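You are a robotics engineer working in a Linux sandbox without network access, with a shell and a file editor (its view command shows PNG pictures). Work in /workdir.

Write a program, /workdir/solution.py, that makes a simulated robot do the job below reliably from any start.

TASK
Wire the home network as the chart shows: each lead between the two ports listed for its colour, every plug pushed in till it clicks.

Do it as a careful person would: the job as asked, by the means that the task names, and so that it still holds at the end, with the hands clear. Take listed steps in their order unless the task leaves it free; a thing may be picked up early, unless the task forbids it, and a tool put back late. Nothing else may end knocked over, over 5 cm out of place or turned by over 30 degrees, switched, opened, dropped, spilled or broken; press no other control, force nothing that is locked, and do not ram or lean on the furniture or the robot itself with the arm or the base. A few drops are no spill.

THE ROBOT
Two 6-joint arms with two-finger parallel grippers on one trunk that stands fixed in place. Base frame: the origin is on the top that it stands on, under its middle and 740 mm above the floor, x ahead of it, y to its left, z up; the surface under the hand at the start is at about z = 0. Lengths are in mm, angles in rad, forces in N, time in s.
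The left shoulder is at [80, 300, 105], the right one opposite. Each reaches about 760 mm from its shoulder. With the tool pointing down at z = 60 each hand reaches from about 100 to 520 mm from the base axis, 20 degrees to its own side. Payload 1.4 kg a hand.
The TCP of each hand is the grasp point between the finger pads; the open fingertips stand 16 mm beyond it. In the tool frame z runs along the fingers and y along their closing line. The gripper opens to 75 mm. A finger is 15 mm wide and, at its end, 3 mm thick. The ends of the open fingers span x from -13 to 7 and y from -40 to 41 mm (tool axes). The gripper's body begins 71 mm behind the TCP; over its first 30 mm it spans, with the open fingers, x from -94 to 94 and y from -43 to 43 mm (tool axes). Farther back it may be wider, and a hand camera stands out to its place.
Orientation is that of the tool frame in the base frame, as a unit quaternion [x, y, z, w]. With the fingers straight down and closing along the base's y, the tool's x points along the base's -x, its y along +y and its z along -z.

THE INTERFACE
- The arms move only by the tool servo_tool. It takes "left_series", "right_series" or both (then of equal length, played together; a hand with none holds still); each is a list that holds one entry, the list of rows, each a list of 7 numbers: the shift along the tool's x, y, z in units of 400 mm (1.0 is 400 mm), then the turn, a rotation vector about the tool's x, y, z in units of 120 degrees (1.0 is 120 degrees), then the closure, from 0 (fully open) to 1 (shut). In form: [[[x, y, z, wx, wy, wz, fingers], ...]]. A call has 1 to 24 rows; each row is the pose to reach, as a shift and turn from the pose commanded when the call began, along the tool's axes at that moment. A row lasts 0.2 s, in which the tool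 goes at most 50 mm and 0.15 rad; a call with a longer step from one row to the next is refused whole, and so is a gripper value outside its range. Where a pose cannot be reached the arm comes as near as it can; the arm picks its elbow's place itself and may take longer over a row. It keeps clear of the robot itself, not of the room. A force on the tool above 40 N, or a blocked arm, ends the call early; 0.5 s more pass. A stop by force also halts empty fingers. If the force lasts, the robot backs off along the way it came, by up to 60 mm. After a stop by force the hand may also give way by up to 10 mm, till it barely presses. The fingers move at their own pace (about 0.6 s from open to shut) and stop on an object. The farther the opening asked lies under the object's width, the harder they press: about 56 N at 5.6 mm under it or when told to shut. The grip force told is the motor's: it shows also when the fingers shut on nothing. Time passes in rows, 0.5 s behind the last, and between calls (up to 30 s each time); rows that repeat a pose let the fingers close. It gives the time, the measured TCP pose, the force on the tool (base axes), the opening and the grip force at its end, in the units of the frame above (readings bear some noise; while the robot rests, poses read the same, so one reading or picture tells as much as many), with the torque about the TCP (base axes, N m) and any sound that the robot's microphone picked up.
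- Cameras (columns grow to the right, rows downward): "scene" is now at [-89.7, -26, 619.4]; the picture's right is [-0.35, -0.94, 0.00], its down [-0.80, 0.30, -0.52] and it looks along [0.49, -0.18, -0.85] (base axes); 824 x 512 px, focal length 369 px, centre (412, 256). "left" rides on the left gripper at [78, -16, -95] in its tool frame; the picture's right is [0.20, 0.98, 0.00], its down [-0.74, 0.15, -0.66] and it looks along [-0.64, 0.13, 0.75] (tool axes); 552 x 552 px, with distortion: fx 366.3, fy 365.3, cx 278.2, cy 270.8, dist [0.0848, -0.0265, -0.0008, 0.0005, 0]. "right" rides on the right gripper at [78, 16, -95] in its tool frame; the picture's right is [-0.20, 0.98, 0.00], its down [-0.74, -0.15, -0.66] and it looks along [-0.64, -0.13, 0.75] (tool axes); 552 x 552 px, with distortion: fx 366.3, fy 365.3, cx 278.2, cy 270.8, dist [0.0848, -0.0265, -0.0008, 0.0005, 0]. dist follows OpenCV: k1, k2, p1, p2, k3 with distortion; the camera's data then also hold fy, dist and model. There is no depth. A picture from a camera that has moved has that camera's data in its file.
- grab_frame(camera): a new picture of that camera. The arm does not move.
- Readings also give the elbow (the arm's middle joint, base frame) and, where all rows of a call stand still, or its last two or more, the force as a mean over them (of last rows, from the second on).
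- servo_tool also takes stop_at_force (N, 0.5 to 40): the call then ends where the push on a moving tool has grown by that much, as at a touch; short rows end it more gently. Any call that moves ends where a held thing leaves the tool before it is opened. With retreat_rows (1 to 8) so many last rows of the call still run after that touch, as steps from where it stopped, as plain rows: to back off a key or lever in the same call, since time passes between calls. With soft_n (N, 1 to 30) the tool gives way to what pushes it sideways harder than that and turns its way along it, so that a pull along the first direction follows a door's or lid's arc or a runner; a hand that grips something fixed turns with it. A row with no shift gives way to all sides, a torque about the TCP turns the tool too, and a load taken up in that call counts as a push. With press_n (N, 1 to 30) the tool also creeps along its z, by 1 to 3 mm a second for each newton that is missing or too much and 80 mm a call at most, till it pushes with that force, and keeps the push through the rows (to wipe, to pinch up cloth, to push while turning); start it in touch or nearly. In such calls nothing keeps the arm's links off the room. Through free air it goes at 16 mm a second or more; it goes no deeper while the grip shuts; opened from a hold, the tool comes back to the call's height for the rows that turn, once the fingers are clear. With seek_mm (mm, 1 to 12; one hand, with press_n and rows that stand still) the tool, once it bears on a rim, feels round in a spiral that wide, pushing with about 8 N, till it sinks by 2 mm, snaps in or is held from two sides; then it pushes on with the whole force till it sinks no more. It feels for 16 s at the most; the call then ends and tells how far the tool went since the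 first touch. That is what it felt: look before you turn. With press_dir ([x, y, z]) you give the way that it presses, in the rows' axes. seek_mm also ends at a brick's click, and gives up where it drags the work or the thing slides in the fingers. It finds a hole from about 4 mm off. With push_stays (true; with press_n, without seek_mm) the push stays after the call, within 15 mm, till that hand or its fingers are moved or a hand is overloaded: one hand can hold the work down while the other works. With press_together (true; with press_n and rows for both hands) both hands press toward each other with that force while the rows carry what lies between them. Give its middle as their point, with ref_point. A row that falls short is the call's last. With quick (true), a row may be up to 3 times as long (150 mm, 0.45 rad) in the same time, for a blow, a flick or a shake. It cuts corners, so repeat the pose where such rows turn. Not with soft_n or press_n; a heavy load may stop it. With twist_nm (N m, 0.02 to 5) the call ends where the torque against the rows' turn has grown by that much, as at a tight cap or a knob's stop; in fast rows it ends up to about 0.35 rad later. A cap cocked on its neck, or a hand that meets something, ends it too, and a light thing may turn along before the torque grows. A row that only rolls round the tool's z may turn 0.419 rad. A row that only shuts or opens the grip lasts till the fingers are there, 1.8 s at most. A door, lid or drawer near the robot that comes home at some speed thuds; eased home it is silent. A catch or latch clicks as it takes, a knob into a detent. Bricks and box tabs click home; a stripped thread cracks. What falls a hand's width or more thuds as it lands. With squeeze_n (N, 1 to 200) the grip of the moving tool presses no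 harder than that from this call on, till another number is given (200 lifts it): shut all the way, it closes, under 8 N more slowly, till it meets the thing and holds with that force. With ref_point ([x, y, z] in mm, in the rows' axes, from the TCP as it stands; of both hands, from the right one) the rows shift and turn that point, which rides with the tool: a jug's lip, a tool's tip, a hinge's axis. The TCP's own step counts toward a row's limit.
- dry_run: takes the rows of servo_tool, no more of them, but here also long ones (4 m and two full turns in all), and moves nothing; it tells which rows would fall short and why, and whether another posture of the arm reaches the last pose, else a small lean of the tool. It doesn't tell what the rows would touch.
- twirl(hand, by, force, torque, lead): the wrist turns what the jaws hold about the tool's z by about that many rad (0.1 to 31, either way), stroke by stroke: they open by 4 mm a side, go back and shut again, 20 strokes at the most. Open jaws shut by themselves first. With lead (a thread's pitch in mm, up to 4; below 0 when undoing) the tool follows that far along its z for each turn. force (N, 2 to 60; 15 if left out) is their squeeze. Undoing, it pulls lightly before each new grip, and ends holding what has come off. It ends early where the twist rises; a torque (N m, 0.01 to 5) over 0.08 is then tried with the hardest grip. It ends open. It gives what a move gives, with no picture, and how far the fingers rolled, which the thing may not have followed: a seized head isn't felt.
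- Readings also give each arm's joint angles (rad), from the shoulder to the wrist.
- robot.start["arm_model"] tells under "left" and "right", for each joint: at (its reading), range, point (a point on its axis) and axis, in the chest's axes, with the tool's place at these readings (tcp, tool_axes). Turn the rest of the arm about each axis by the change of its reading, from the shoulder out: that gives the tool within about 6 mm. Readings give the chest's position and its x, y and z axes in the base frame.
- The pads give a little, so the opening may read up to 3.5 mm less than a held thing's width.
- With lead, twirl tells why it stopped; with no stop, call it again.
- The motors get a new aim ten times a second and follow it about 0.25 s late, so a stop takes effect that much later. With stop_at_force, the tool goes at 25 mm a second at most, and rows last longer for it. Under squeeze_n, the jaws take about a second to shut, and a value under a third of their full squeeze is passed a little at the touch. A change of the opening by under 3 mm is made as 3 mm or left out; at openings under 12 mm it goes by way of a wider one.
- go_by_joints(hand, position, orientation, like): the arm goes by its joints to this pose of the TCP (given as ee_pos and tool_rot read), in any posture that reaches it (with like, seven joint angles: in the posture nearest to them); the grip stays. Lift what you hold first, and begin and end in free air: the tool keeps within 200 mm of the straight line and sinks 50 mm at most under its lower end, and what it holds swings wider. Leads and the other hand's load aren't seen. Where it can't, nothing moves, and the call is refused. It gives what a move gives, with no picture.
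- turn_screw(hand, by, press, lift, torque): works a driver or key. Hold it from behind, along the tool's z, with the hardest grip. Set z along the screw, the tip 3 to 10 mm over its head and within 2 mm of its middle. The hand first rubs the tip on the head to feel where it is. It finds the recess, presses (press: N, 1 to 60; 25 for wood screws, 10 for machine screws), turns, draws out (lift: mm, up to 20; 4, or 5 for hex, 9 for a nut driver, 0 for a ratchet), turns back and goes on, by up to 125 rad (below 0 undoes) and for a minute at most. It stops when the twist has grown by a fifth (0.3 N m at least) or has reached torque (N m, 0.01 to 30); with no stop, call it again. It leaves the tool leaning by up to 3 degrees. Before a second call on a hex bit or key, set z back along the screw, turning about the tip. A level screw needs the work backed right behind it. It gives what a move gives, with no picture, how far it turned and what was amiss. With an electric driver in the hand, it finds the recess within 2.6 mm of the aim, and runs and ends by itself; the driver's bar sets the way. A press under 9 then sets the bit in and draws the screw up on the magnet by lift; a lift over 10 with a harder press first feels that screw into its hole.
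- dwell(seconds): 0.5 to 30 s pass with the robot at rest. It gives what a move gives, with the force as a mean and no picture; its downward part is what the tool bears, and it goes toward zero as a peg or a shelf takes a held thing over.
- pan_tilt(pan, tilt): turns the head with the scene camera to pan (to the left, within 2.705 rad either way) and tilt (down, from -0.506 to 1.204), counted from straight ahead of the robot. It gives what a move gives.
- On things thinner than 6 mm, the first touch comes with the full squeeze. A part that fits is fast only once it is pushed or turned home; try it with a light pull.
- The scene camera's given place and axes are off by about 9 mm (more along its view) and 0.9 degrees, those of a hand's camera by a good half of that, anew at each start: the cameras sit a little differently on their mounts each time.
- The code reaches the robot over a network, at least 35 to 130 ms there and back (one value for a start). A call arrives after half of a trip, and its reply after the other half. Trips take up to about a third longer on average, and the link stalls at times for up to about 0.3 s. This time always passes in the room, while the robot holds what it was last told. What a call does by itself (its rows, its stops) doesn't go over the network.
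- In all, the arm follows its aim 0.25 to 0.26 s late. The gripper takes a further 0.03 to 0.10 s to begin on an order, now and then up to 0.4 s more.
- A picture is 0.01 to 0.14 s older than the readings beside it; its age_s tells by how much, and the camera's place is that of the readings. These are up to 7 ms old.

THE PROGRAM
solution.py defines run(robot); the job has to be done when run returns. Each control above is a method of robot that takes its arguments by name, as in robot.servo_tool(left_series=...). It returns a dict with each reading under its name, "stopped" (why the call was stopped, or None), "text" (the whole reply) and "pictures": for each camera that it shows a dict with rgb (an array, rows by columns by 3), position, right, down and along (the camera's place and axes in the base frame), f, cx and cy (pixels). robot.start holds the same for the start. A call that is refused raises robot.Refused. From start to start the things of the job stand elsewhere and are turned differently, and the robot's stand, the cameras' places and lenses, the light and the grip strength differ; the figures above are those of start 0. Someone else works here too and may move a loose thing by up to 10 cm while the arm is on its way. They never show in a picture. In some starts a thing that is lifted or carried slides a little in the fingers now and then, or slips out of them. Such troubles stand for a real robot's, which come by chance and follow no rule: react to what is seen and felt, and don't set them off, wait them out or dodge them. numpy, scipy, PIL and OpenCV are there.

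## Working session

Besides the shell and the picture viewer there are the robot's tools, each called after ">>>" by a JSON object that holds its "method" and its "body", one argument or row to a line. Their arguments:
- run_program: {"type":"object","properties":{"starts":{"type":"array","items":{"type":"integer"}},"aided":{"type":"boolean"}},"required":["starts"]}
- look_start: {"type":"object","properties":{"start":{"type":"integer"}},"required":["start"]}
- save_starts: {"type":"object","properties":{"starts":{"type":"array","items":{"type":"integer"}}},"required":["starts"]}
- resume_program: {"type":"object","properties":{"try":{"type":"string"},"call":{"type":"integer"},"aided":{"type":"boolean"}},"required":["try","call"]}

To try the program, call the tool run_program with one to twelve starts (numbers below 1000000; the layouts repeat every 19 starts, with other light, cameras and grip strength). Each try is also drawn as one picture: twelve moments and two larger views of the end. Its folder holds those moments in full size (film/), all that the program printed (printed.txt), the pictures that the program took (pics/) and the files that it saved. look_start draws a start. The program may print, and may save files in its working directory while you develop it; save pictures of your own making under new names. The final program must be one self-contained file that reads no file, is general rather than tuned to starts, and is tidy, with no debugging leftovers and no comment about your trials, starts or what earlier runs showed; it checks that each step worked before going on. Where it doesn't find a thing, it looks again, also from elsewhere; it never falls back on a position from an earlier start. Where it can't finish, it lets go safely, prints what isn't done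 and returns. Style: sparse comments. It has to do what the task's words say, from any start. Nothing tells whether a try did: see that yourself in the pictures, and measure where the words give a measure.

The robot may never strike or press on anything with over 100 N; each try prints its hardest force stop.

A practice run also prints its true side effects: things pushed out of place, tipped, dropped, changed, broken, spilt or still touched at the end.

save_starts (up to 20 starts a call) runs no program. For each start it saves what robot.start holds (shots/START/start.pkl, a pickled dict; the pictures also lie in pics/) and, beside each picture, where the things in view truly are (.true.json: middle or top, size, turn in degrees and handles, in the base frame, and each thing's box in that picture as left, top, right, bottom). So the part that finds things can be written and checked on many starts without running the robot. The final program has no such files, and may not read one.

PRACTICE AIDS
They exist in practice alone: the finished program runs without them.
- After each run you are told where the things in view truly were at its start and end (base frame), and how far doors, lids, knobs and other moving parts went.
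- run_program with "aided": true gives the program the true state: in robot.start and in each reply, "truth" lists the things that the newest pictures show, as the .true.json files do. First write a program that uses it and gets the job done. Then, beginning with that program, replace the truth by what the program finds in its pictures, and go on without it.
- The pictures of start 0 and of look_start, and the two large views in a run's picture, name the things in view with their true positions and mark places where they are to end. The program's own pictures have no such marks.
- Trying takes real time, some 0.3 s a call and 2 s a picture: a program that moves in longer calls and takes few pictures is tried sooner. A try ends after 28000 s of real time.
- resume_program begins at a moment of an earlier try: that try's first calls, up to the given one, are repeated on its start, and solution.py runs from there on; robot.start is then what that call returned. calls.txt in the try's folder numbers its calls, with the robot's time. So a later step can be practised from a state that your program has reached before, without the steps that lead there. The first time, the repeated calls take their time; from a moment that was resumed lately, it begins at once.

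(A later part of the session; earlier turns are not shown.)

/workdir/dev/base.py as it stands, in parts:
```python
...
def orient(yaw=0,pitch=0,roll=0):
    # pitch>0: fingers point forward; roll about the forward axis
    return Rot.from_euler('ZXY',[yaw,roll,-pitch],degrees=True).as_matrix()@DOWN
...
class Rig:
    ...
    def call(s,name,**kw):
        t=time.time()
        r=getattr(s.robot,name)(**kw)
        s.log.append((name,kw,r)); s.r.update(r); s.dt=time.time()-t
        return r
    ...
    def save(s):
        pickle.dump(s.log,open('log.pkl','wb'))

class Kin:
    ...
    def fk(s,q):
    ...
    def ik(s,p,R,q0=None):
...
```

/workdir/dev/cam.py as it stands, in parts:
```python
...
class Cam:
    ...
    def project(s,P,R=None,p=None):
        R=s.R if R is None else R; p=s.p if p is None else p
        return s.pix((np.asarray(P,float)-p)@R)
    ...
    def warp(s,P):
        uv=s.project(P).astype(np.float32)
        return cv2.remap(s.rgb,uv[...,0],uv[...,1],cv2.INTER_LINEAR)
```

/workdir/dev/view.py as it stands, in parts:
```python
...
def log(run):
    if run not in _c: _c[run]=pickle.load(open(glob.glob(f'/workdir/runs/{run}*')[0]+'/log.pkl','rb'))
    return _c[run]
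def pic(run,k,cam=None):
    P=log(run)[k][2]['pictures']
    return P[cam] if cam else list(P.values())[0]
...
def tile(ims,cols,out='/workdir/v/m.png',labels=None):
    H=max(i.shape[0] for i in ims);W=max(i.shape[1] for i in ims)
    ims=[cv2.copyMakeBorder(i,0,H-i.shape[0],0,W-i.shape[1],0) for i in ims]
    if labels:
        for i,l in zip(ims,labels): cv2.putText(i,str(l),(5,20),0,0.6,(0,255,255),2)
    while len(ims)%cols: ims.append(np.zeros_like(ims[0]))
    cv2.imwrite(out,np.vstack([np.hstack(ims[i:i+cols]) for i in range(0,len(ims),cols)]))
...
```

View /workdir/v/m.png

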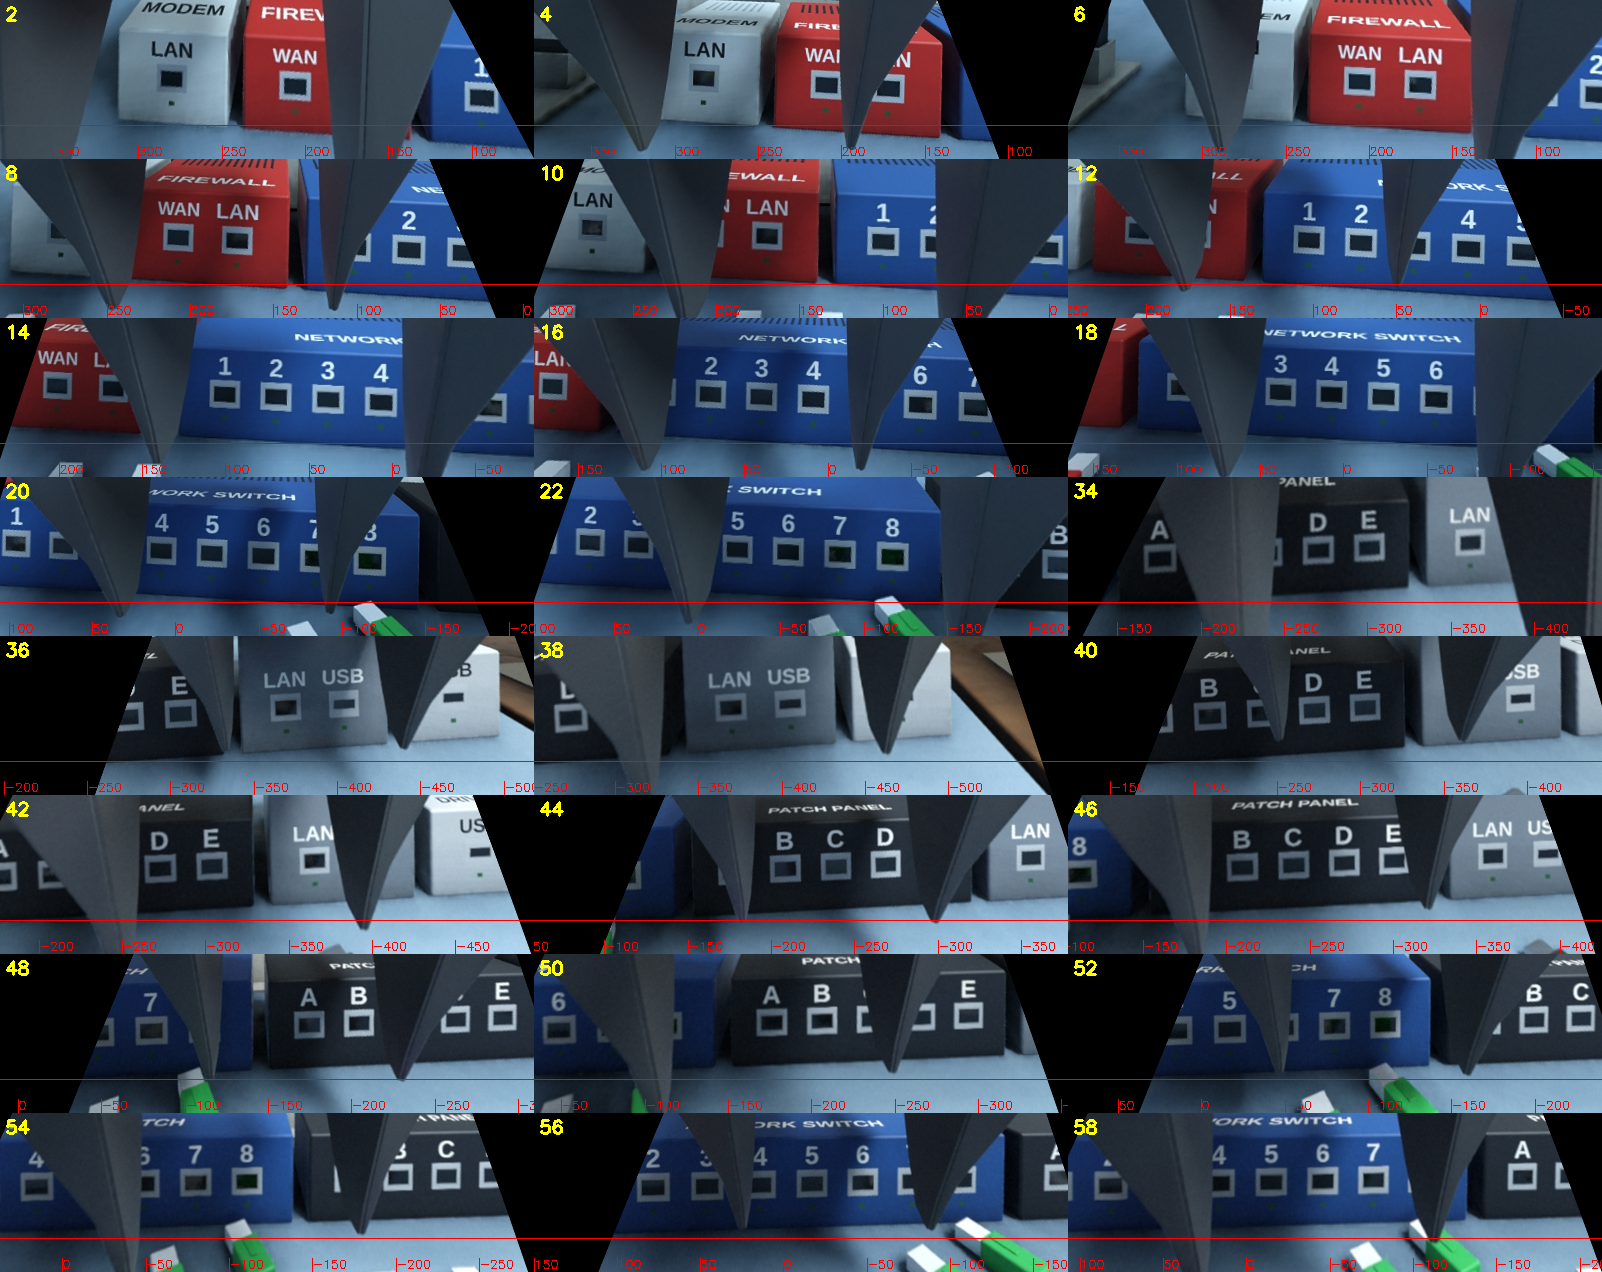

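```bash
cd /workdir/dev; cat > ba.py <<'E'
from view import *
from cam import *
from scipy.optimize import least_squares
from scipy.ndimage import map_coordinates, gaussian_filter1d
np.set_printoptions(precision=2,suppress=True,linewidth=200)
names='ML FW FL 1 2 3 4 5 6 7 8 A B C D E SL SU BU'.split()
Y=np.array([282,206,171]+[103-30*i for i in range(8)]+[-173-30*i for i in range(5)]+[-365,-400,-468.])
usb=np.array([n in('SU','BU') for n in names])
FX=487
def rect(y,z,w,h,n=5):
    t=np.linspace(-.38,.38,n);P=[];N=[]
    for sg in(-1,1):
        P+=[[0,y+a*w,z+sg*h/2] for a in t];N+=[[0,0,sg]]*n
        P+=[[0,y+sg*w/2,z+a*h] for a in t];N+=[[0,sg,0]]*n
    return np.array(P,float)+[FX,0,0],np.array(N,float)
def pose(c,x): return Rot.from_rotvec(x[:3]).as_matrix()@c.R, c.p+x[3:]
def meas(c,g,R,p,P,N,rng,pol):
    T=np.cross(N,[1,0,0]); uv=c.project(P,R,p); t=c.project(P+T*.1,R,p)-uv; n=np.c_[t[:,1],-t[:,0]]; n/=np.linalg.norm(n,axis=1)[:,None]
    n*=np.sign(np.sum(n*(c.project(P+N*.1,R,p)-uv),1))[:,None]
    s=np.arange(-rng,rng+.01,.25); Q=uv[:,None]+n[:,None]*s[:,None]
    pr=map_coordinates(g,[Q[...,1],Q[...,0]],order=1,mode='nearest')
    d=gaussian_filter1d(pr,2.5,axis=1,order=1,mode='nearest')*4*pol[:,None]
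    k=d.argmax(1); ok=(k>0)&(k<len(s)-1)&(d.max(1)>8)&(uv>4).all(1)&(uv<547).all(1)
    kk=np.clip(k,1,len(s)-2);i=np.arange(len(k));a,b,e=d[i,kk-1],d[i,kk],d[i,kk+1]
    off=s[kk]+.25*.5*(a-e)/(a-2*b+e-1e-9)
    return uv+n*off[:,None],n,ok
def model(m):
    Ys=m[:19];z,zu,wi,hi,wo,ho,uwi,uhi,uwo,uho=m[19:]
    P=[];N=[];I=[];O=[]
    for i,y in enumerate(Ys):
        for o,(w,h) in enumerate([(uwi,uhi),(uwo,uho)] if usb[i] else [(wi,hi),(wo,ho)]):
            a,b=rect(y,zu if usb[i] else z,w,h);P.append(a);N.append(b);I+=[i]*len(a);O+=[o]*len(a)
    return np.vstack(P),np.vstack(N),np.array(I),np.array(O)
m=np.r_[Y,24,24,12,9,18,15,12,4.5,18,10.5]
ks=[2,4,6,8,10,12,14,16,18,20,22,24,26,28,30,34,36,38,40,42,44,46,48,50,52,54,56,58]
C=[Cam(pic('004',k)) for k in ks];G=[c.rgb.astype(np.float32).mean(2) for c in C]
X=np.zeros((len(C),6))
for j,c in enumerate(C):
    gy,gx=np.gradient(cv2.GaussianBlur(np.log(G[j]+20),(0,0),1.2))
    P,N,I,O=model(m);sel=(abs(P[:,1]-c.p[1])<130);P,N,I,O=P[sel],N[sel],I[sel],O[sel]
    best=(-1,)
    for roll in np.radians(np.arange(-5,5.1,1)):
      for dx in(-6,0,6):
        x=np.array([roll,0,0,dx,0,0]);R,p=pose(c,x)
        D=np.array([[0,a,b] for a in np.arange(-13,13.1,1) for b in np.arange(-16,16.1,1)])
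        uv=c.project(P[None]-D[:,None],R,p);n=c.project(P+N*.1,R,p)-c.project(P,R,p);n/=np.linalg.norm(n,axis=1)[:,None]
        u=uv.astype(np.float32)
        sc=(cv2.remap(gx,u[...,0],u[...,1],1)*n[:,0]+cv2.remap(gy,u[...,0],u[...,1],1)*n[:,1])*(1-2*O)
        sc=np.tanh(sc*10).sum(1)
        if sc.max()>best[0]: best=(sc.max(),np.r_[roll,0,0,D[sc.argmax()]+[dx,0,0]])
    X[j]=best[1]
for it,rng in enumerate([4,3,3,2,2,1.5,1.5]):
    P,N,I,O=model(m);M=[]
    for j,c in enumerate(C):
        R,p=pose(c,X[j]);q,n,ok=meas(c,G[j],R,p,P,N,rng,1-2*O)
        ok&=abs(P[:,1]-c.p[1])<170
        ok&=~((O==1)&np.isin(I,[0,18]))
        for i in range(19):
            if ok[(I==i)&(O==0)].mean()<.7: ok[I==i]=False
        M.append((q[ok],n[ok],ok))
    def res(v):
        mm=v[:len(m)];XX=v[len(m):].reshape(-1,6);P=model(mm)[0];r=[]
        for j,c in enumerate(C):
            q,n,ok=M[j];r.append(((c.project(P[ok],*pose(c,XX[j]))-q)*n).sum(1)/.3)
            r.append(XX[j]/[.05,.05,.05,10,10,10]*.5)
        r.append([(mm[3]-mm[10]-210)*10,(mm[3]-103)*10,(mm[19]-24)*10])
        return np.concatenate(r)
    s=least_squares(res,np.r_[m,X.ravel()],loss='soft_l1',max_nfev=8,x_scale='jac');m=s.x[:len(m)];X=s.x[len(m):].reshape(-1,6)
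    print(it,np.median(abs(s.fun))*.3,m)
print(np.diff(m[:19]))
for k,x,c in zip(ks,X,C): print(k,c.p,np.degrees(x[:3]),x[3:])
pickle.dump((ks,X,m),open('ba.pkl','wb'))
ims=[]
for k in [6,12,18,38,46,48]:
    j=ks.index(k);c=C[j];c.R,c.p=pose(c,X[j])
    z,y=np.meshgrid(np.arange(95,-10,-.25),c.p[1]+np.arange(100,-100,-.25),indexing='ij')
    im=c.warp(np.stack([FX+0*y,y,z],-1))[:,:,::-1].copy()
    for Yy in range(-500,450,10):
        u=int((y[0,0]-Yy)/.25); cv2.line(im,(u,400),(u,410),(0,0,255)); 
        if Yy%20==0:cv2.putText(im,str(Yy),(u-10,418),0,.35,(0,0,255))
    for Z in range(0,90,10):
        v=int((95-Z)/.25);cv2.line(im,(0,v),(800 if Z==0 else 20,v),(0,0,255));cv2.putText(im,str(Z),(20,v),0,.35,(0,0,255))
    ims.append(im)
tile(ims,2)
E
time python3 ba.py
```

```text
0 0.7660667567605514 [ 282.93  206.    171.    103.01   73.     43.     12.99  -16.99  -47.    -77.04 -107.01 -172.99 -202.99 -232.99 -263.   -293.   -365.01 -400.02 -463.66   24.     24.01   12.01    8.99   18.
   15.05   12.01    4.56   17.99   23.53]
1 0.41949700653503963 [ 282.86  205.99  171.14  103.25   73.07   43.01   12.57  -16.87  -47.1   -77.82 -107.21 -172.6  -202.82 -232.95 -263.05 -293.12 -365.01 -400.24 -463.66   24.05   24.36   12.36    8.6    17.98
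   16.68   12.86    5.58   17.39   42.04]
2 0.3084846147336052 [ 283.03  206.27  171.5   103.61   73.26   43.03   12.37  -16.98  -46.99  -77.7  -107.96 -172.15 -202.81 -233.23 -263.33 -293.27 -365.04 -400.25 -463.66   24.1    24.28   12.59    8.68   18.14
   16.2    12.66    5.27   17.98   41.61]
3 0.2929335939297583 [ 283.03  206.28  171.51  103.61   73.25   43.03   12.37  -16.98  -46.99  -77.7  -107.97 -172.15 -202.81 -233.23 -263.33 -293.27 -365.04 -400.25 -463.66   24.1    24.28   12.59    8.68   18.14
   16.2    12.66    5.28   17.98   41.64]
4 0.2938772434472988 [ 283.04  206.28  171.51  103.62   73.25   43.03   12.36  -16.98  -47.    -77.7  -107.97 -172.16 -202.81 -233.23 -263.34 -293.27 -365.04 -400.25 -463.66   24.1    24.28   12.59    8.68   18.15
   16.21   12.66    5.28   17.97   41.67]
5 0.2764773213484007 [ 283.04  206.29  171.51  103.62   73.25   43.03   12.37  -16.97  -46.99  -77.7  -107.98 -172.16 -202.81 -233.24 -263.34 -293.27 -365.04 -400.25 -463.66   24.1    24.29   12.59    8.68   18.15
   16.22   12.65    5.28   17.95   41.71]
6 0.22333560885838705 [ 281.59  207.03  172.46  103.3    73.67   43.47   12.93  -16.54  -46.81  -77.87 -108.53 -172.98 -203.67 -234.17 -264.33 -294.12 -365.29 -400.52 -463.66   24.05   24.33   12.62    8.68   18.17
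   16.26   12.65    5.3    17.92   41.95]
[-74.56 -34.57 -69.16 -29.63 -30.2  -30.54 -29.47 -30.27 -31.06 -30.66 -64.45 -30.69 -30.5  -30.16 -29.79 -71.18 -35.23 -63.13]
2 [301.5 223.3 193.5] [-3.09 -0.18  0.42] [ 6.88 10.51 -7.9 ]
4 [322.2 224.6 111.4] [-2.76  0.33  0.9 ] [10.04 -1.62 -5.28]
6 [281.1 220.9 146.9] [-2.86  0.09  0.22] [ 9.66  5.24 -8.32]
8 [312.7 154.3 122.1] [-2.65 -0.04  0.86] [ 5.99  2.7  -4.84]
10 [283.1 149.5 138.4] [-2.67 -0.24  0.15] [ 1.82  7.23 -6.26]
12 [318.3  87.2 127.2] [-3.    0.35  0.3 ] [10.21  5.34 -6.65]
14 [283.5  75.4 146.2] [-2.77  0.01  0.23] [ 7.19  8.12 -8.43]
16 [318.2  16.4 118.7] [-2.83 -0.24  0.12] [ 2.3   7.76 -5.04]
18 [279.6   5.5 143.1] [-2.57  0.02  0.17] [ 7.2  10.43 -9.27]
20 [321.2 -54.6 121.3] [-2.69 -0.02  0.27] [ 5.27  9.23 -6.91]
22 [279.1 -61.9 151.1] [-2.18 -0.05  0.94] [ 0.27  8.48 -6.39]
24 [325.1  82.4  99.9] [-2.46  0.03  0.42] [ 8.82  3.59 -7.5 ]
26 [335.2  85.6  99.8] [-2.45  0.06  0.17] [ 7.68  1.89 -6.65]
28 [375.   80.7 140.8] [-3.17 -0.09  0.42] [  7.2    3.87 -10.45]
30 [332.9  87.7  71.8] [-2.15 -0.03  0.89] [ 1.37  1.15 -3.25]
34 [ 305.1 -280.1  192.5] [ 2.63  0.09 -0.4 ] [  6.41   0.12 -13.04]
36 [ 345.5 -357.5  114.3] [ 2.84 -0.04  0.  ] [-0.72 -0.62 -7.58]
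38 [ 303.2 -411.1  148.6] [ 2.93  0.09 -0.05] [  2.11  -1.54 -11.51]
40 [ 338.9 -284.4  122.8] [ 2.86  0.07 -0.63] [ 4.04  5.12 -9.65]
42 [ 304.  -336.5  144.3] [ 2.55  0.19 -0.65] [  5.12   7.38 -12.56]
44 [ 334.4 -217.5  118.6] [ 2.47  0.05 -0.24] [-0.48  1.2  -6.98]
46 [ 309.  -264.8  147.6] [ 2.08  0.11 -0.78] [  0.87   4.3  -10.39]
48 [ 335.4 -149.   118. ] [ 1.77 -0.16 -0.66] [-1.92  0.59 -7.2 ]
50 [ 307.3 -193.4  145.9] [ 1.77  0.07 -0.39] [-3.95  0.33 -7.93]
52 [338.6 -79.7 119.2] [ 1.49 -0.2  -0.47] [ 2.14  0.27 -9.97]
54 [ 305.7 -122.4  144.5] [ 1.1  -0.09 -0.7 ] [-6.89  0.86 -6.73]
56 [337.5 -10.2 121.9] [ 1.02  0.13 -0.62] [  5.85  -0.48 -11.74]
58 [306.4 -52.8 143.8] [ 1.17 -0.1  -0.14] [ -0.59  -3.62 -10.61]
real	0m18.932s
user	0m22.937s
sys	0m0.549s
```

View /workdir/v/m.png

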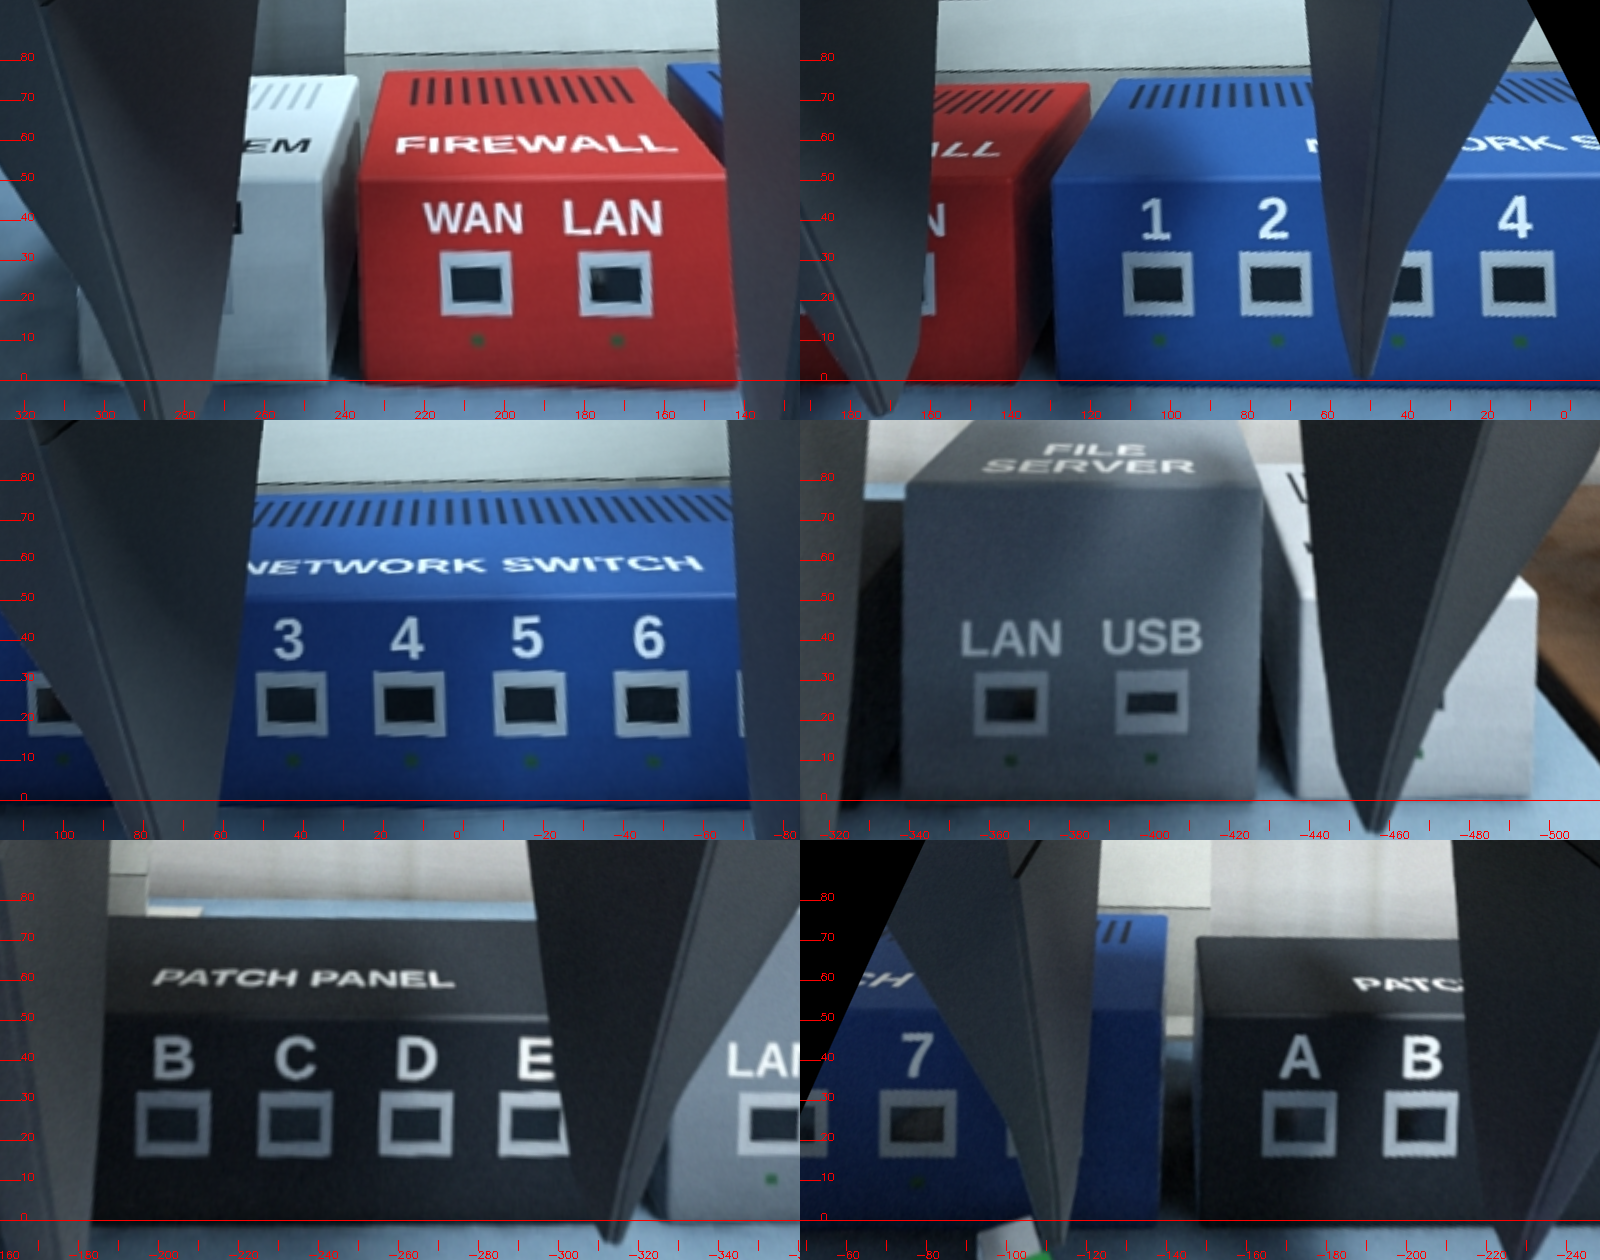

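```bash
cd /workdir/dev; python3 - <<'E'
s=open('ba.py').read()
s=s.replace("24,24,12,9,18,15,12,4.5,18,10.5","25,25,12.5,8.6,18,16,12.5,5,18,16").replace("-400,-468.","-400,-466.").replace("(mm[19]-24)","(mm[19]-25)")
s=s.replace("""    s=least_squares(res,np.r_[m,X.ravel()],loss='soft_l1',max_nfev=8,x_scale='jac');m=s.x[:len(m)];X=s.x[len(m):].reshape(-1,6)
    print(it,np.median(abs(s.fun))*.3,m)""","""    v=np.r_[m,X.ravel()];r0=res(v);J=np.array([(res(v+1e-5*e)-r0)/1e-5 for e in np.eye(len(v))]).T
    dv=np.zeros(len(v))
    for q in range(10):
        w=1/(1+((r0+J@dv)/(3 if it<3 else 1.5))**2);w[-3:]=1
        dv=-np.linalg.solve(J.T@(J*w[:,None])+1e-3*np.eye(len(v)),J.T@(w*r0))
    v=v+dv;m=v[:len(m)];X=v[len(m):].reshape(-1,6)
    print(it,np.median(abs(res(v)))*.3,m if it>6 else '')""").replace("[4,3,3,2,2,1.5,1.5]","[4,3,3,2,2,2,1.5,1.5,1.5]")
s=s.replace("[6,12,18,38,46,48]","[2,36]")
open('ba.py','w').write(s)
E
time python3 ba.py
```

```text
0 0.2675641361080645 
1 0.1736263840589748 
2 0.17235873878102032 
3 0.16638482386184097 
4 0.16547289060239323 
5 0.1652501754653891 
6 0.16013452548440707 
7 0.16017369462819733 [ 276.7   205.14  170.24  103.     72.94   42.93   12.97  -17.08  -47.05  -77.05 -107.01 -168.39 -198.26 -228.19 -258.11 -287.98 -373.81 -408.71 -476.87   25.     25.04   12.51    8.67   17.93
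   16.22   12.66    5.36   17.98   16.28]
8 0.16014101299848302 [ 276.7   205.14  170.24  103.     72.94   42.93   12.97  -17.08  -47.05  -77.05 -107.01 -168.39 -198.26 -228.19 -258.11 -287.99 -373.81 -408.72 -476.88   25.     25.04   12.51    8.67   17.93
   16.22   12.66    5.36   17.98   16.28]
[-71.57 -34.9  -67.24 -30.06 -30.   -29.96 -30.05 -29.97 -30.   -29.96 -61.38 -29.87 -29.93 -29.92 -29.87 -85.83 -34.91 -68.16]
2 [301.5 223.3 193.5] [-0.51 -0.3   3.26] [  8.39 -10.84  -8.59]
4 [322.2 224.6 111.4] [-1.69 -0.11  2.72] [ 7.07 -9.99 -4.05]
6 [281.1 220.9 146.9] [-1.14 -0.43  3.45] [  5.06 -11.33  -6.82]
8 [312.7 154.3 122.1] [-1.37  0.02  3.17] [ 6.77 -8.55 -3.84]
10 [283.1 149.5 138.4] [-0.97 -0.09  3.33] [ 6.12 -8.92 -6.53]
12 [318.3  87.2 127.2] [-1.2  -0.21  3.3 ] [ 6.62 -6.7  -5.39]
14 [283.5  75.4 146.2] [-0.93 -0.14  3.42] [ 6.15 -7.23 -7.2 ]
16 [318.2  16.4 118.7] [-1.11 -0.02  3.21] [ 7.44 -3.81 -5.77]
18 [279.6   5.5 143.1] [-0.81 -0.29  3.38] [ 6.   -4.96 -8.7 ]
20 [321.2 -54.6 121.3] [-1.02  0.26  3.26] [ 7.99 -2.01 -6.2 ]
22 [279.1 -61.9 151.1] [-0.69 -0.18  3.49] [ 6.63 -3.56 -9.41]
24 [325.1  82.4  99.9] [-0.97  0.    3.27] [ 7.18 -6.54 -5.15]
26 [335.2  85.6  99.8] [-1.08 -0.01  3.01] [ 5.68 -7.58 -4.75]
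28 [375.   80.7 140.8] [-0.19 -0.48  3.37] [ 4.88 -7.81 -8.25]
30 [332.9  87.7  71.8] [-1.5   0.88  3.03] [ 7.16 -6.09 -1.32]
34 [ 305.1 -280.1  192.5] [ 0.52  1.25 -2.76] [ 8.81 19.26 -7.49]
36 [ 345.5 -357.5  114.3] [ 1.64  2.24 -2.93] [ 6.51 -0.64 -3.12]
38 [ 303.2 -411.1  148.6] [ 1.89  2.62 -2.75] [ 6.93  0.65 -2.61]
40 [ 338.9 -284.4  122.8] [ 1.6   1.83 -2.65] [ 6.1  18.28 -3.64]
42 [ 304.  -336.5  144.3] [ 1.31  1.78 -2.61] [ 6.41 21.8  -5.32]
44 [ 334.4 -217.5  118.6] [ 0.91  1.64 -2.9 ] [ 5.94 16.11 -4.  ]
46 [ 309.  -264.8  147.6] [ 0.79  1.68 -2.74] [ 5.25 18.99 -5.23]
48 [ 335.4 -149.   118. ] [ 0.5   1.82 -2.77] [ 6.55 11.95 -4.15]
50 [ 307.3 -193.4  145.9] [ 0.33  1.6  -2.65] [ 5.19 15.2  -5.92]
52 [338.6 -79.7 119.2] [ 0.11  1.42 -2.73] [ 6.38  9.03 -5.86]
54 [ 305.7 -122.4  144.5] [-0.17  1.52 -2.67] [ 5.53 12.1  -6.37]
56 [337.5 -10.2 121.9] [-0.24  1.41 -2.7 ] [ 7.18  6.65 -7.09]
58 [306.4 -52.8 143.8] [-0.6   1.16 -2.97] [ 6.02  8.79 -8.2 ]
real	0m14.360s
user	0m16.481s
sys	0m0.482s
```

View /workdir/v/m.png

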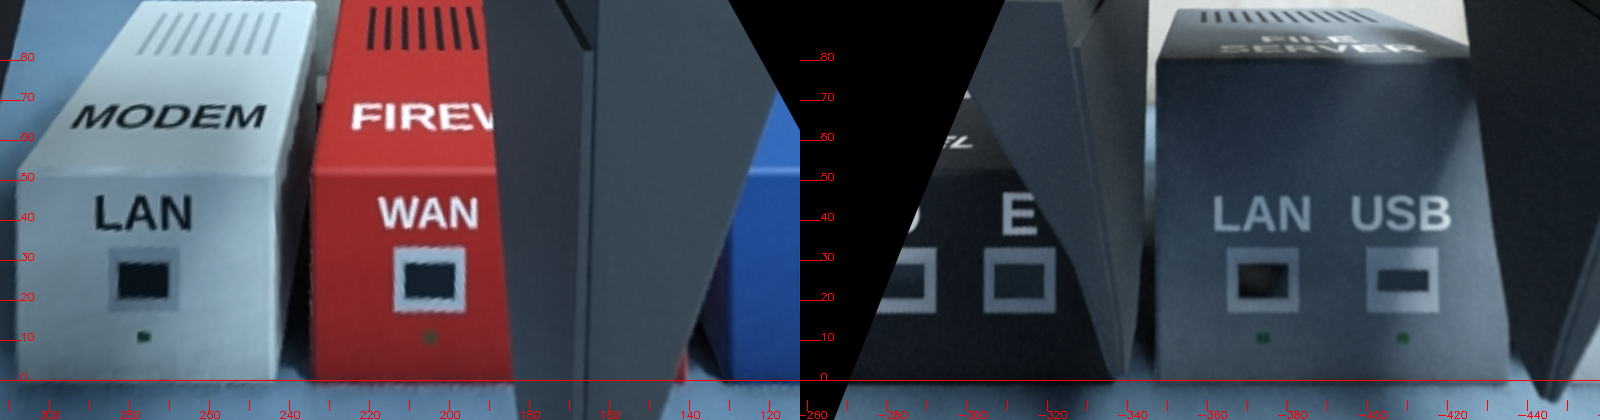

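```bash
cd /workdir/dev; python3 - <<'E'
s=open('ba.py').read()
s=s.replace("[282,206,171]","[277,205,170]").replace("-173-30*i","-168.3-30*i").replace("[-365,-400,-466.]","[-358,-393,-461.]")
s=s.replace("        x=np.array([roll,0,0,dx,0,0]);","        x=np.array([roll,0,yw,dx,0,0]);").replace("    best=(-1,)","    best=(-1,);yw=.057 if ks[j]<32 else -.047").replace("np.r_[roll,0,0,D","np.r_[roll,0,yw,D").replace("np.arange(-13,13.1,1)","np.arange(-22,22.1,1)").replace("[2,36]","[44,36]")
open('ba.py','w').write(s)
E
time python3 ba.py | tail -n 34
```

```text
6 0.16120998351403856 
7 0.1610500538183539 [ 276.7   205.14  170.24  103.     72.94   42.93   12.97  -17.08  -47.05  -77.05 -107.01 -168.39 -198.27 -228.21 -258.12 -288.05 -348.97 -383.81 -451.8    25.     25.02   12.5     8.67   17.93
   16.22   12.61    5.3    18.     16.19]
8 0.1610696945113817 [ 276.7   205.14  170.24  103.     72.94   42.93   12.97  -17.08  -47.05  -77.05 -107.01 -168.39 -198.27 -228.21 -258.12 -288.05 -348.97 -383.81 -451.81   25.     25.02   12.5     8.67   17.93
   16.22   12.61    5.3    18.     16.19]
[-71.56 -34.9  -67.24 -30.06 -30.   -29.96 -30.05 -29.97 -30.   -29.96 -61.38 -29.88 -29.94 -29.91 -29.93 -60.92 -34.84 -68.  ]
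2 [301.5 223.3 193.5] [-0.52 -0.3   3.25] [  8.4  -10.8   -8.59]
4 [322.2 224.6 111.4] [-1.69 -0.1   2.71] [ 7.08 -9.94 -4.03]
6 [281.1 220.9 146.9] [-1.13 -0.42  3.45] [  5.07 -11.33  -6.79]
8 [312.7 154.3 122.1] [-1.37  0.03  3.18] [ 6.78 -8.56 -3.81]
10 [283.1 149.5 138.4] [-0.97 -0.08  3.32] [ 6.13 -8.91 -6.51]
12 [318.3  87.2 127.2] [-1.19 -0.2   3.3 ] [ 6.63 -6.71 -5.35]
14 [283.5  75.4 146.2] [-0.93 -0.13  3.42] [ 6.16 -7.24 -7.17]
16 [318.2  16.4 118.7] [-1.1  -0.01  3.21] [ 7.44 -3.81 -5.75]
18 [279.6   5.5 143.1] [-0.81 -0.28  3.38] [ 6.01 -4.95 -8.67]
20 [321.2 -54.6 121.3] [-1.01  0.27  3.26] [ 8.01 -2.02 -6.18]
22 [279.1 -61.9 151.1] [-0.69 -0.17  3.49] [ 6.64 -3.56 -9.39]
24 [325.1  82.4  99.9] [-0.97  0.01  3.27] [ 7.19 -6.54 -5.12]
26 [335.2  85.6  99.8] [-1.08  0.    3.02] [ 5.69 -7.59 -4.72]
28 [375.   80.7 140.8] [-0.19 -0.47  3.37] [ 4.88 -7.81 -8.25]
30 [332.9  87.7  71.8] [-1.5   0.89  3.03] [ 7.16 -6.09 -1.3 ]
34 [ 305.1 -280.1  192.5] [ 0.25  1.31 -3.06] [ 8.52 20.93 -6.86]
36 [ 345.5 -357.5  114.3] [ 1.74  1.92 -2.82] [ 6.09 23.82 -3.91]
38 [ 303.2 -411.1  148.6] [ 1.87  2.45 -2.89] [ 6.85 26.05 -3.35]
40 [ 338.9 -284.4  122.8] [ 1.48  1.8  -2.85] [ 5.8  18.97 -3.52]
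42 [ 304.  -336.5  144.3] [ 1.19  1.88 -2.91] [ 5.82 22.8  -4.54]
44 [ 334.4 -217.5  118.6] [ 0.91  1.87 -2.85] [ 6.26 15.94 -3.41]
46 [ 309.  -264.8  147.6] [ 0.78  1.88 -2.77] [ 5.59 19.05 -4.58]
48 [ 335.4 -149.   118. ] [ 0.49  1.82 -2.78] [ 6.54 12.01 -4.16]
50 [ 307.3 -193.4  145.9] [ 0.32  1.59 -2.67] [ 5.11 15.3  -5.93]
52 [338.6 -79.7 119.2] [ 0.11  1.43 -2.74] [ 6.4   9.04 -5.83]
54 [ 305.7 -122.4  144.5] [-0.17  1.53 -2.67] [ 5.54 12.12 -6.34]
56 [337.5 -10.2 121.9] [-0.24  1.42 -2.7 ] [ 7.18  6.66 -7.07]
58 [306.4 -52.8 143.8] [-0.58  1.19 -2.95] [  6.16 -21.3   -8.14]
real	0m19.592s
user	0m22.023s
sys	0m0.530s
```

View /workdir/v/m.png

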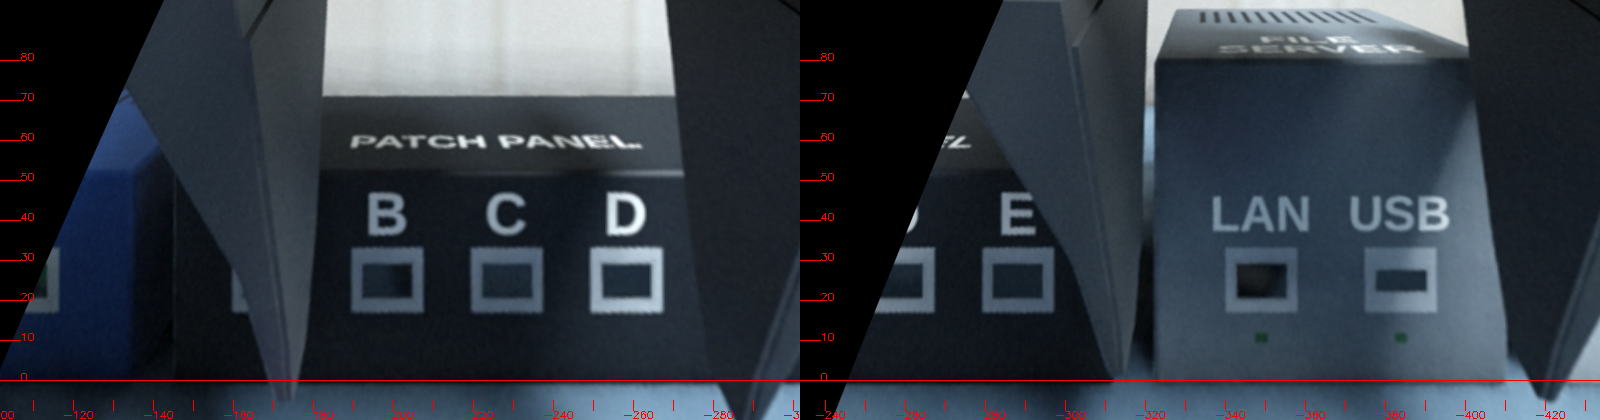

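```bash
cd /workdir/dev; cat > pl.py <<'E'
from view import *
from cam import *
ks,X,m=pickle.load(open('ba.pkl','rb'))
def cam(k):
    c=Cam(pic('004',k));x=X[ks.index(k)];c.R=Rot.from_rotvec(x[:3]).as_matrix()@c.R;c.p=c.p+x[3:];return c
ims=[];lab=[]
for k,x0,y0,z in [(2,425,285,10),(4,425,285,10),(28,430,155,10),(14,400,60,10),(18,400,0,10),(22,450,-100,10),(34,440,-320,6),(42,440,-320,6)]:
    c=cam(k);s=.25
    x,y=np.meshgrid(x0+np.arange(50,-50,-s),y0+np.arange(50,-50,-s),indexing='ij')
    im=c.warp(np.stack([x,y,0*x+z],-1))[:,:,::-1].copy()
    for A in range(-600,600,10):
        u=int((y[0,0]-A)/s); cv2.line(im,(u,390),(u,400),(0,0,255)); cv2.putText(im,str(A),(u-10,388),0,.35,(0,0,255))
        v=int((x[0,0]-A)/s); cv2.line(im,(0,v),(10,v),(0,0,255)); cv2.putText(im,str(A),(10,v+3),0,.35,(0,0,255))
    ims.append(im);lab.append(k)
tile(ims,4,labels=lab)
E
python3 pl.py
```

```text
(no output)
```

View /workdir/v/m.png

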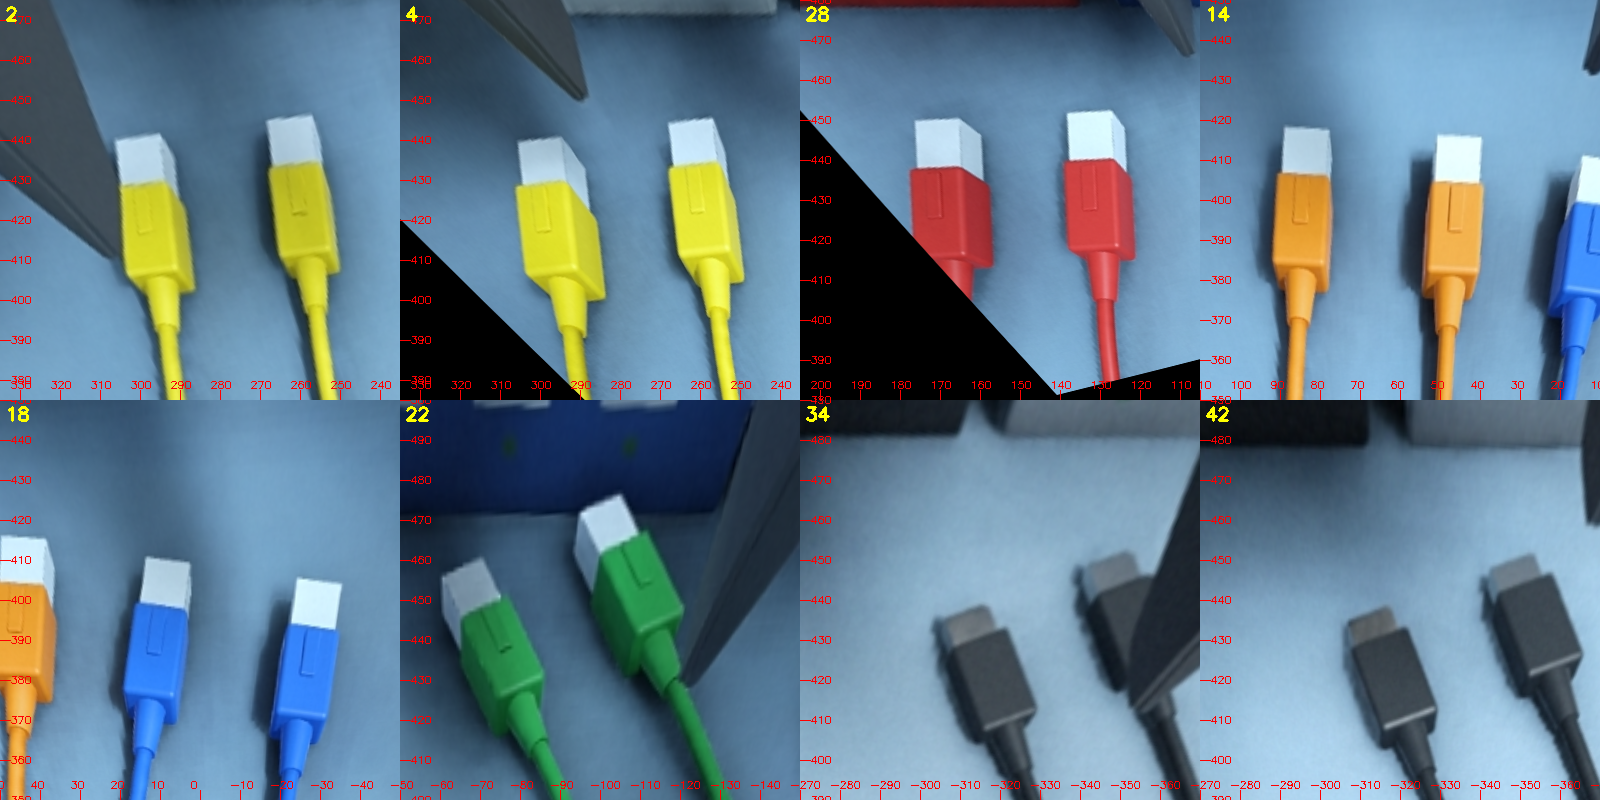

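```bash
cd /workdir; cat > dev/an2.py <<'E'
import sys; sys.path.insert(0,'dev')
from base import *
from view import log
np.set_printoptions(precision=2)
L=log(sys.argv[1])
st=L[0][2]
for h in ['left','right']:
    K=Kin(st,h); sg=1 if h=='left' else -1
    cp=np.array(st[h+'_ee_pos']); cR=Rot.from_quat(st[h+'_tool_rot']).as_matrix()
    q0=np.array(st[h+'_joint angles'])[K.IDX]
    for i,(name,kw,r) in enumerate(L):
        if h+'_ee_pos' not in r: continue
        if name=='servo_tool':
            if h+'_series' not in kw: continue
            row=np.array(kw[h+'_series'][0][-1])
            cp=cp+cR@row[:3]*400; cR=cR@Rot.from_rotvec(row[3:6]*2*np.pi/3).as_matrix()
        q=np.array(r[h+'_joint angles'])[K.IDX]
        p,R,J=K.fk(q)
        qc,_=K.ik(cp,cR,q)
        tau=J[:3].T@np.array(r[h+'_ft_force'])/1000+J[3:].T@np.array(r[h+'_ft_torque'])
        f=lambda v:' '.join('%5.0f'%x for x in v)
        print(i,h[0],name[:3],'dq',f((q-q0)*1000),' | qc-q',f((qc-q)*1000),' | tau',f(tau*100))
        q0=q
E
python3 dev/an2.py 004
cat > solution.py <<'E'
import sys,os
sys.path.insert(0,'/workdir/dev')
from base import *
def run(robot):
    g=Rig(robot); h='left'
    K=Kin(robot.start,h)
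    cp,cR=g.pose(h)
    def jmove(qc,n=1,hold=2):
        nonlocal cp,cR
        p,R,_=K.fk(qc)
        d=cR.T@(p-cp); w=Rot.from_matrix(cR.T@R).as_rotvec()
        rows=[[*(d*k/n/400),*(w*k/n/(2*np.pi/3)),0.8] for k in range(1,n+1)]
        rows+= [rows[-1]]*hold
        g.call('servo_tool',left_series=[[[float(x) for x in r] for r in rows]]); cp,cR=p,R
    q,_=K.ik(np.array([420,100,70.]),orient(0,20))
    jmove(q,8,4); g.call('dwell',seconds=2); g.call('grab_frame',camera=h)
    for sg,n in [(1,10),(-1,16),(1,12)]:
        for i in range(n):
            q=q+sg*0.005*np.array([1,1,1,1,1,1.]); jmove(q,1,0); 
            g.call('grab_frame',camera=h)
        g.call('dwell',seconds=2)
    for sg in [-1,1,-1,1]:
        q=q+sg*0.1; jmove(q,4,0)
        for i in range(3): g.call('dwell',seconds=.5)
        g.call('grab_frame',camera=h)
    g.save()
E
```

```text
0 l sta dq     0     0     0     0     0     0  | qc-q     1     1    -1     1    -0     1  | tau    -7    -6    -9    -4     1    -1
1 l ser dq   154   -42   136   -80     0   143  | qc-q    -1   -20     8   -13    14     8  | tau    -7   -44  -159  -114    -3    -1
3 l ser dq     2  -122   347  -593    73     2  | qc-q     0   -15     0    -7    13     2  | tau    -2   -15  -139  -108    -4     0
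5 l ser dq   103  -103     4   171   -33  -133  | qc-q     8   -18    -7    14    -9    -8  | tau   -12    -7  -101   -93     8     7
7 l ser dq    92   141   -95   -96    70   294  | qc-q    -0    12   -12   -17    12     8  | tau   -54    32   135   109    24   -19
9 l ser dq    98   -17   -21   111   -21  -109  | qc-q     3   -17   -24    16   -12    -6  | tau   -13    87    45   -21     8     6
11 l ser dq    49   129  -160   -42    68   264  | qc-q    10    18   -20   -12    16    11  | tau    19   114   226   149   -13   -18
13 l ser dq   119     0   -58   119   -25  -103  | qc-q     6     4   -10     9    -8    -8  | tau   -15    88   219   153     7    -8
15 l ser dq    24   189  -192    -9    70   239  | qc-q     7    15   -10   -12    12     7  | tau   -31   109   246   193     5   -28
17 l ser dq   110     0   -80   117   -40  -112  | qc-q     0     4   -16    11   -13   -11  | tau    -2    91   153   101     7    -8
19 l ser dq     2   233  -330    60    63   219  | qc-q     4    24   -22    10    15     7  | tau   -57   170   286   240     9   -36
21 l ser dq    97    60  -209   200   -40  -117  | qc-q     2    27   -20    11   -13   -10  | tau   -28   177   280   259     8   -21
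23 l ser dq  -347  -389   851  -500    -2  -114  | qc-q     3   -29    10    -9    -6    -5  | tau    17   -84  -242  -175    -4    20
25 l ser dq   -16     1   -10   -30    -3   -21  | qc-q    -4    -5   -22   -11   -11    -3  | tau    35    92   130    74   -11     1
27 l ser dq   -64   358  -651   534  -164   -28  | qc-q    -3    21   -16    15   -13    -9  | tau     3    96   193   172    10    -9
29 l ser dq    78  -427   839  -773   218    18  | qc-q     8   -23     6   -11    15     6  | tau   -15   -58  -227  -162     3     3
31 l ser dq  -504  -430    14   822  -215  -438  | qc-q    -2    -8   -18     9    -9    -7  | tau    14    34    54     3    -7     6
61 l pan dq     0     0     0     2     0     0  | qc-q    -2    -8   -18     7    -9    -7  | tau    26    49    66     2   -16    11
0 r sta dq     0     0     0     0     0     0  | qc-q     1    -1     1    -2    -0     1  | tau    -6    -6   -13    -9     3    -2
33 r ser dq    -2   -77   209  -138     1    -2  | qc-q    -8   -21     9    -8    11    -9  | tau     7   -54  -155  -102   -12     6
35 r ser dq  -197   -23   201  -545   -35  -188  | qc-q    -5   -18    13   -11   -16    -9  | tau   -34   -47  -167  -119    16     0
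37 r ser dq   -96   -92     3   196   -92  -360  | qc-q    -8   -18     7    13   -15    -9  | tau    14   -25  -158  -136    -4    -8
39 r ser dq   283    28    47  -196   115   522  | qc-q     1    12     9   -12     9    12  | tau    11   -42   -52   -16    -4    -6
41 r ser dq   -76   -63    25   154   -44  -298  | qc-q    -7   -13     4    13   -12   -12  | tau    37   -27  -144  -115   -16     2
43 r ser dq   257    91   -37  -142   102   471  | qc-q     4    17   -17    -8    14    11  | tau   -13   106   273   188     4   -14
45 r ser dq   -49   -82     5   140   -47  -274  | qc-q    -7   -15    13     4   -14    -9  | tau     7   -31   -80   -57     1     5
47 r ser dq   222   153  -101  -106   106   440  | qc-q     4    18   -19    -4    13    11  | tau   -52    32   169   139    18   -20
49 r ser dq   -26   -98    39   115   -59  -253  | qc-q    -7   -14     8     8   -11    -8  | tau    44   -59  -169  -123   -17    14
51 r ser dq   178   224  -231   -32   106   401  | qc-q     5    15   -13    -1    16    11  | tau    22    89   226   166   -12   -22
53 r ser dq    -6  -121    93    72   -56  -230  | qc-q    -1   -13     5    16   -11    -8  | tau    30   -63  -159  -113    -6    12
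55 r ser dq   142   285  -365    54    93   354  | qc-q     4    27   -26    13    16    12  | tau   -31   105   220   170     6   -22
57 r ser dq     0  -112   117    54   -60  -209  | qc-q     1   -21    19     2    -9   -10  | tau   -11   -51  -172  -148     9    15
59 r ser dq  -346 -1031   776   463  -123 -1627  | qc-q   -21   -17    10    19    -1   -71  | tau    23   -32   -83   -23   -13    -2
61 r pan dq    -3     0     0     7     0   -35  | qc-q   -18   -17    10    12    -1   -36  | tau    37   -11   -70   -51   -36     2
```

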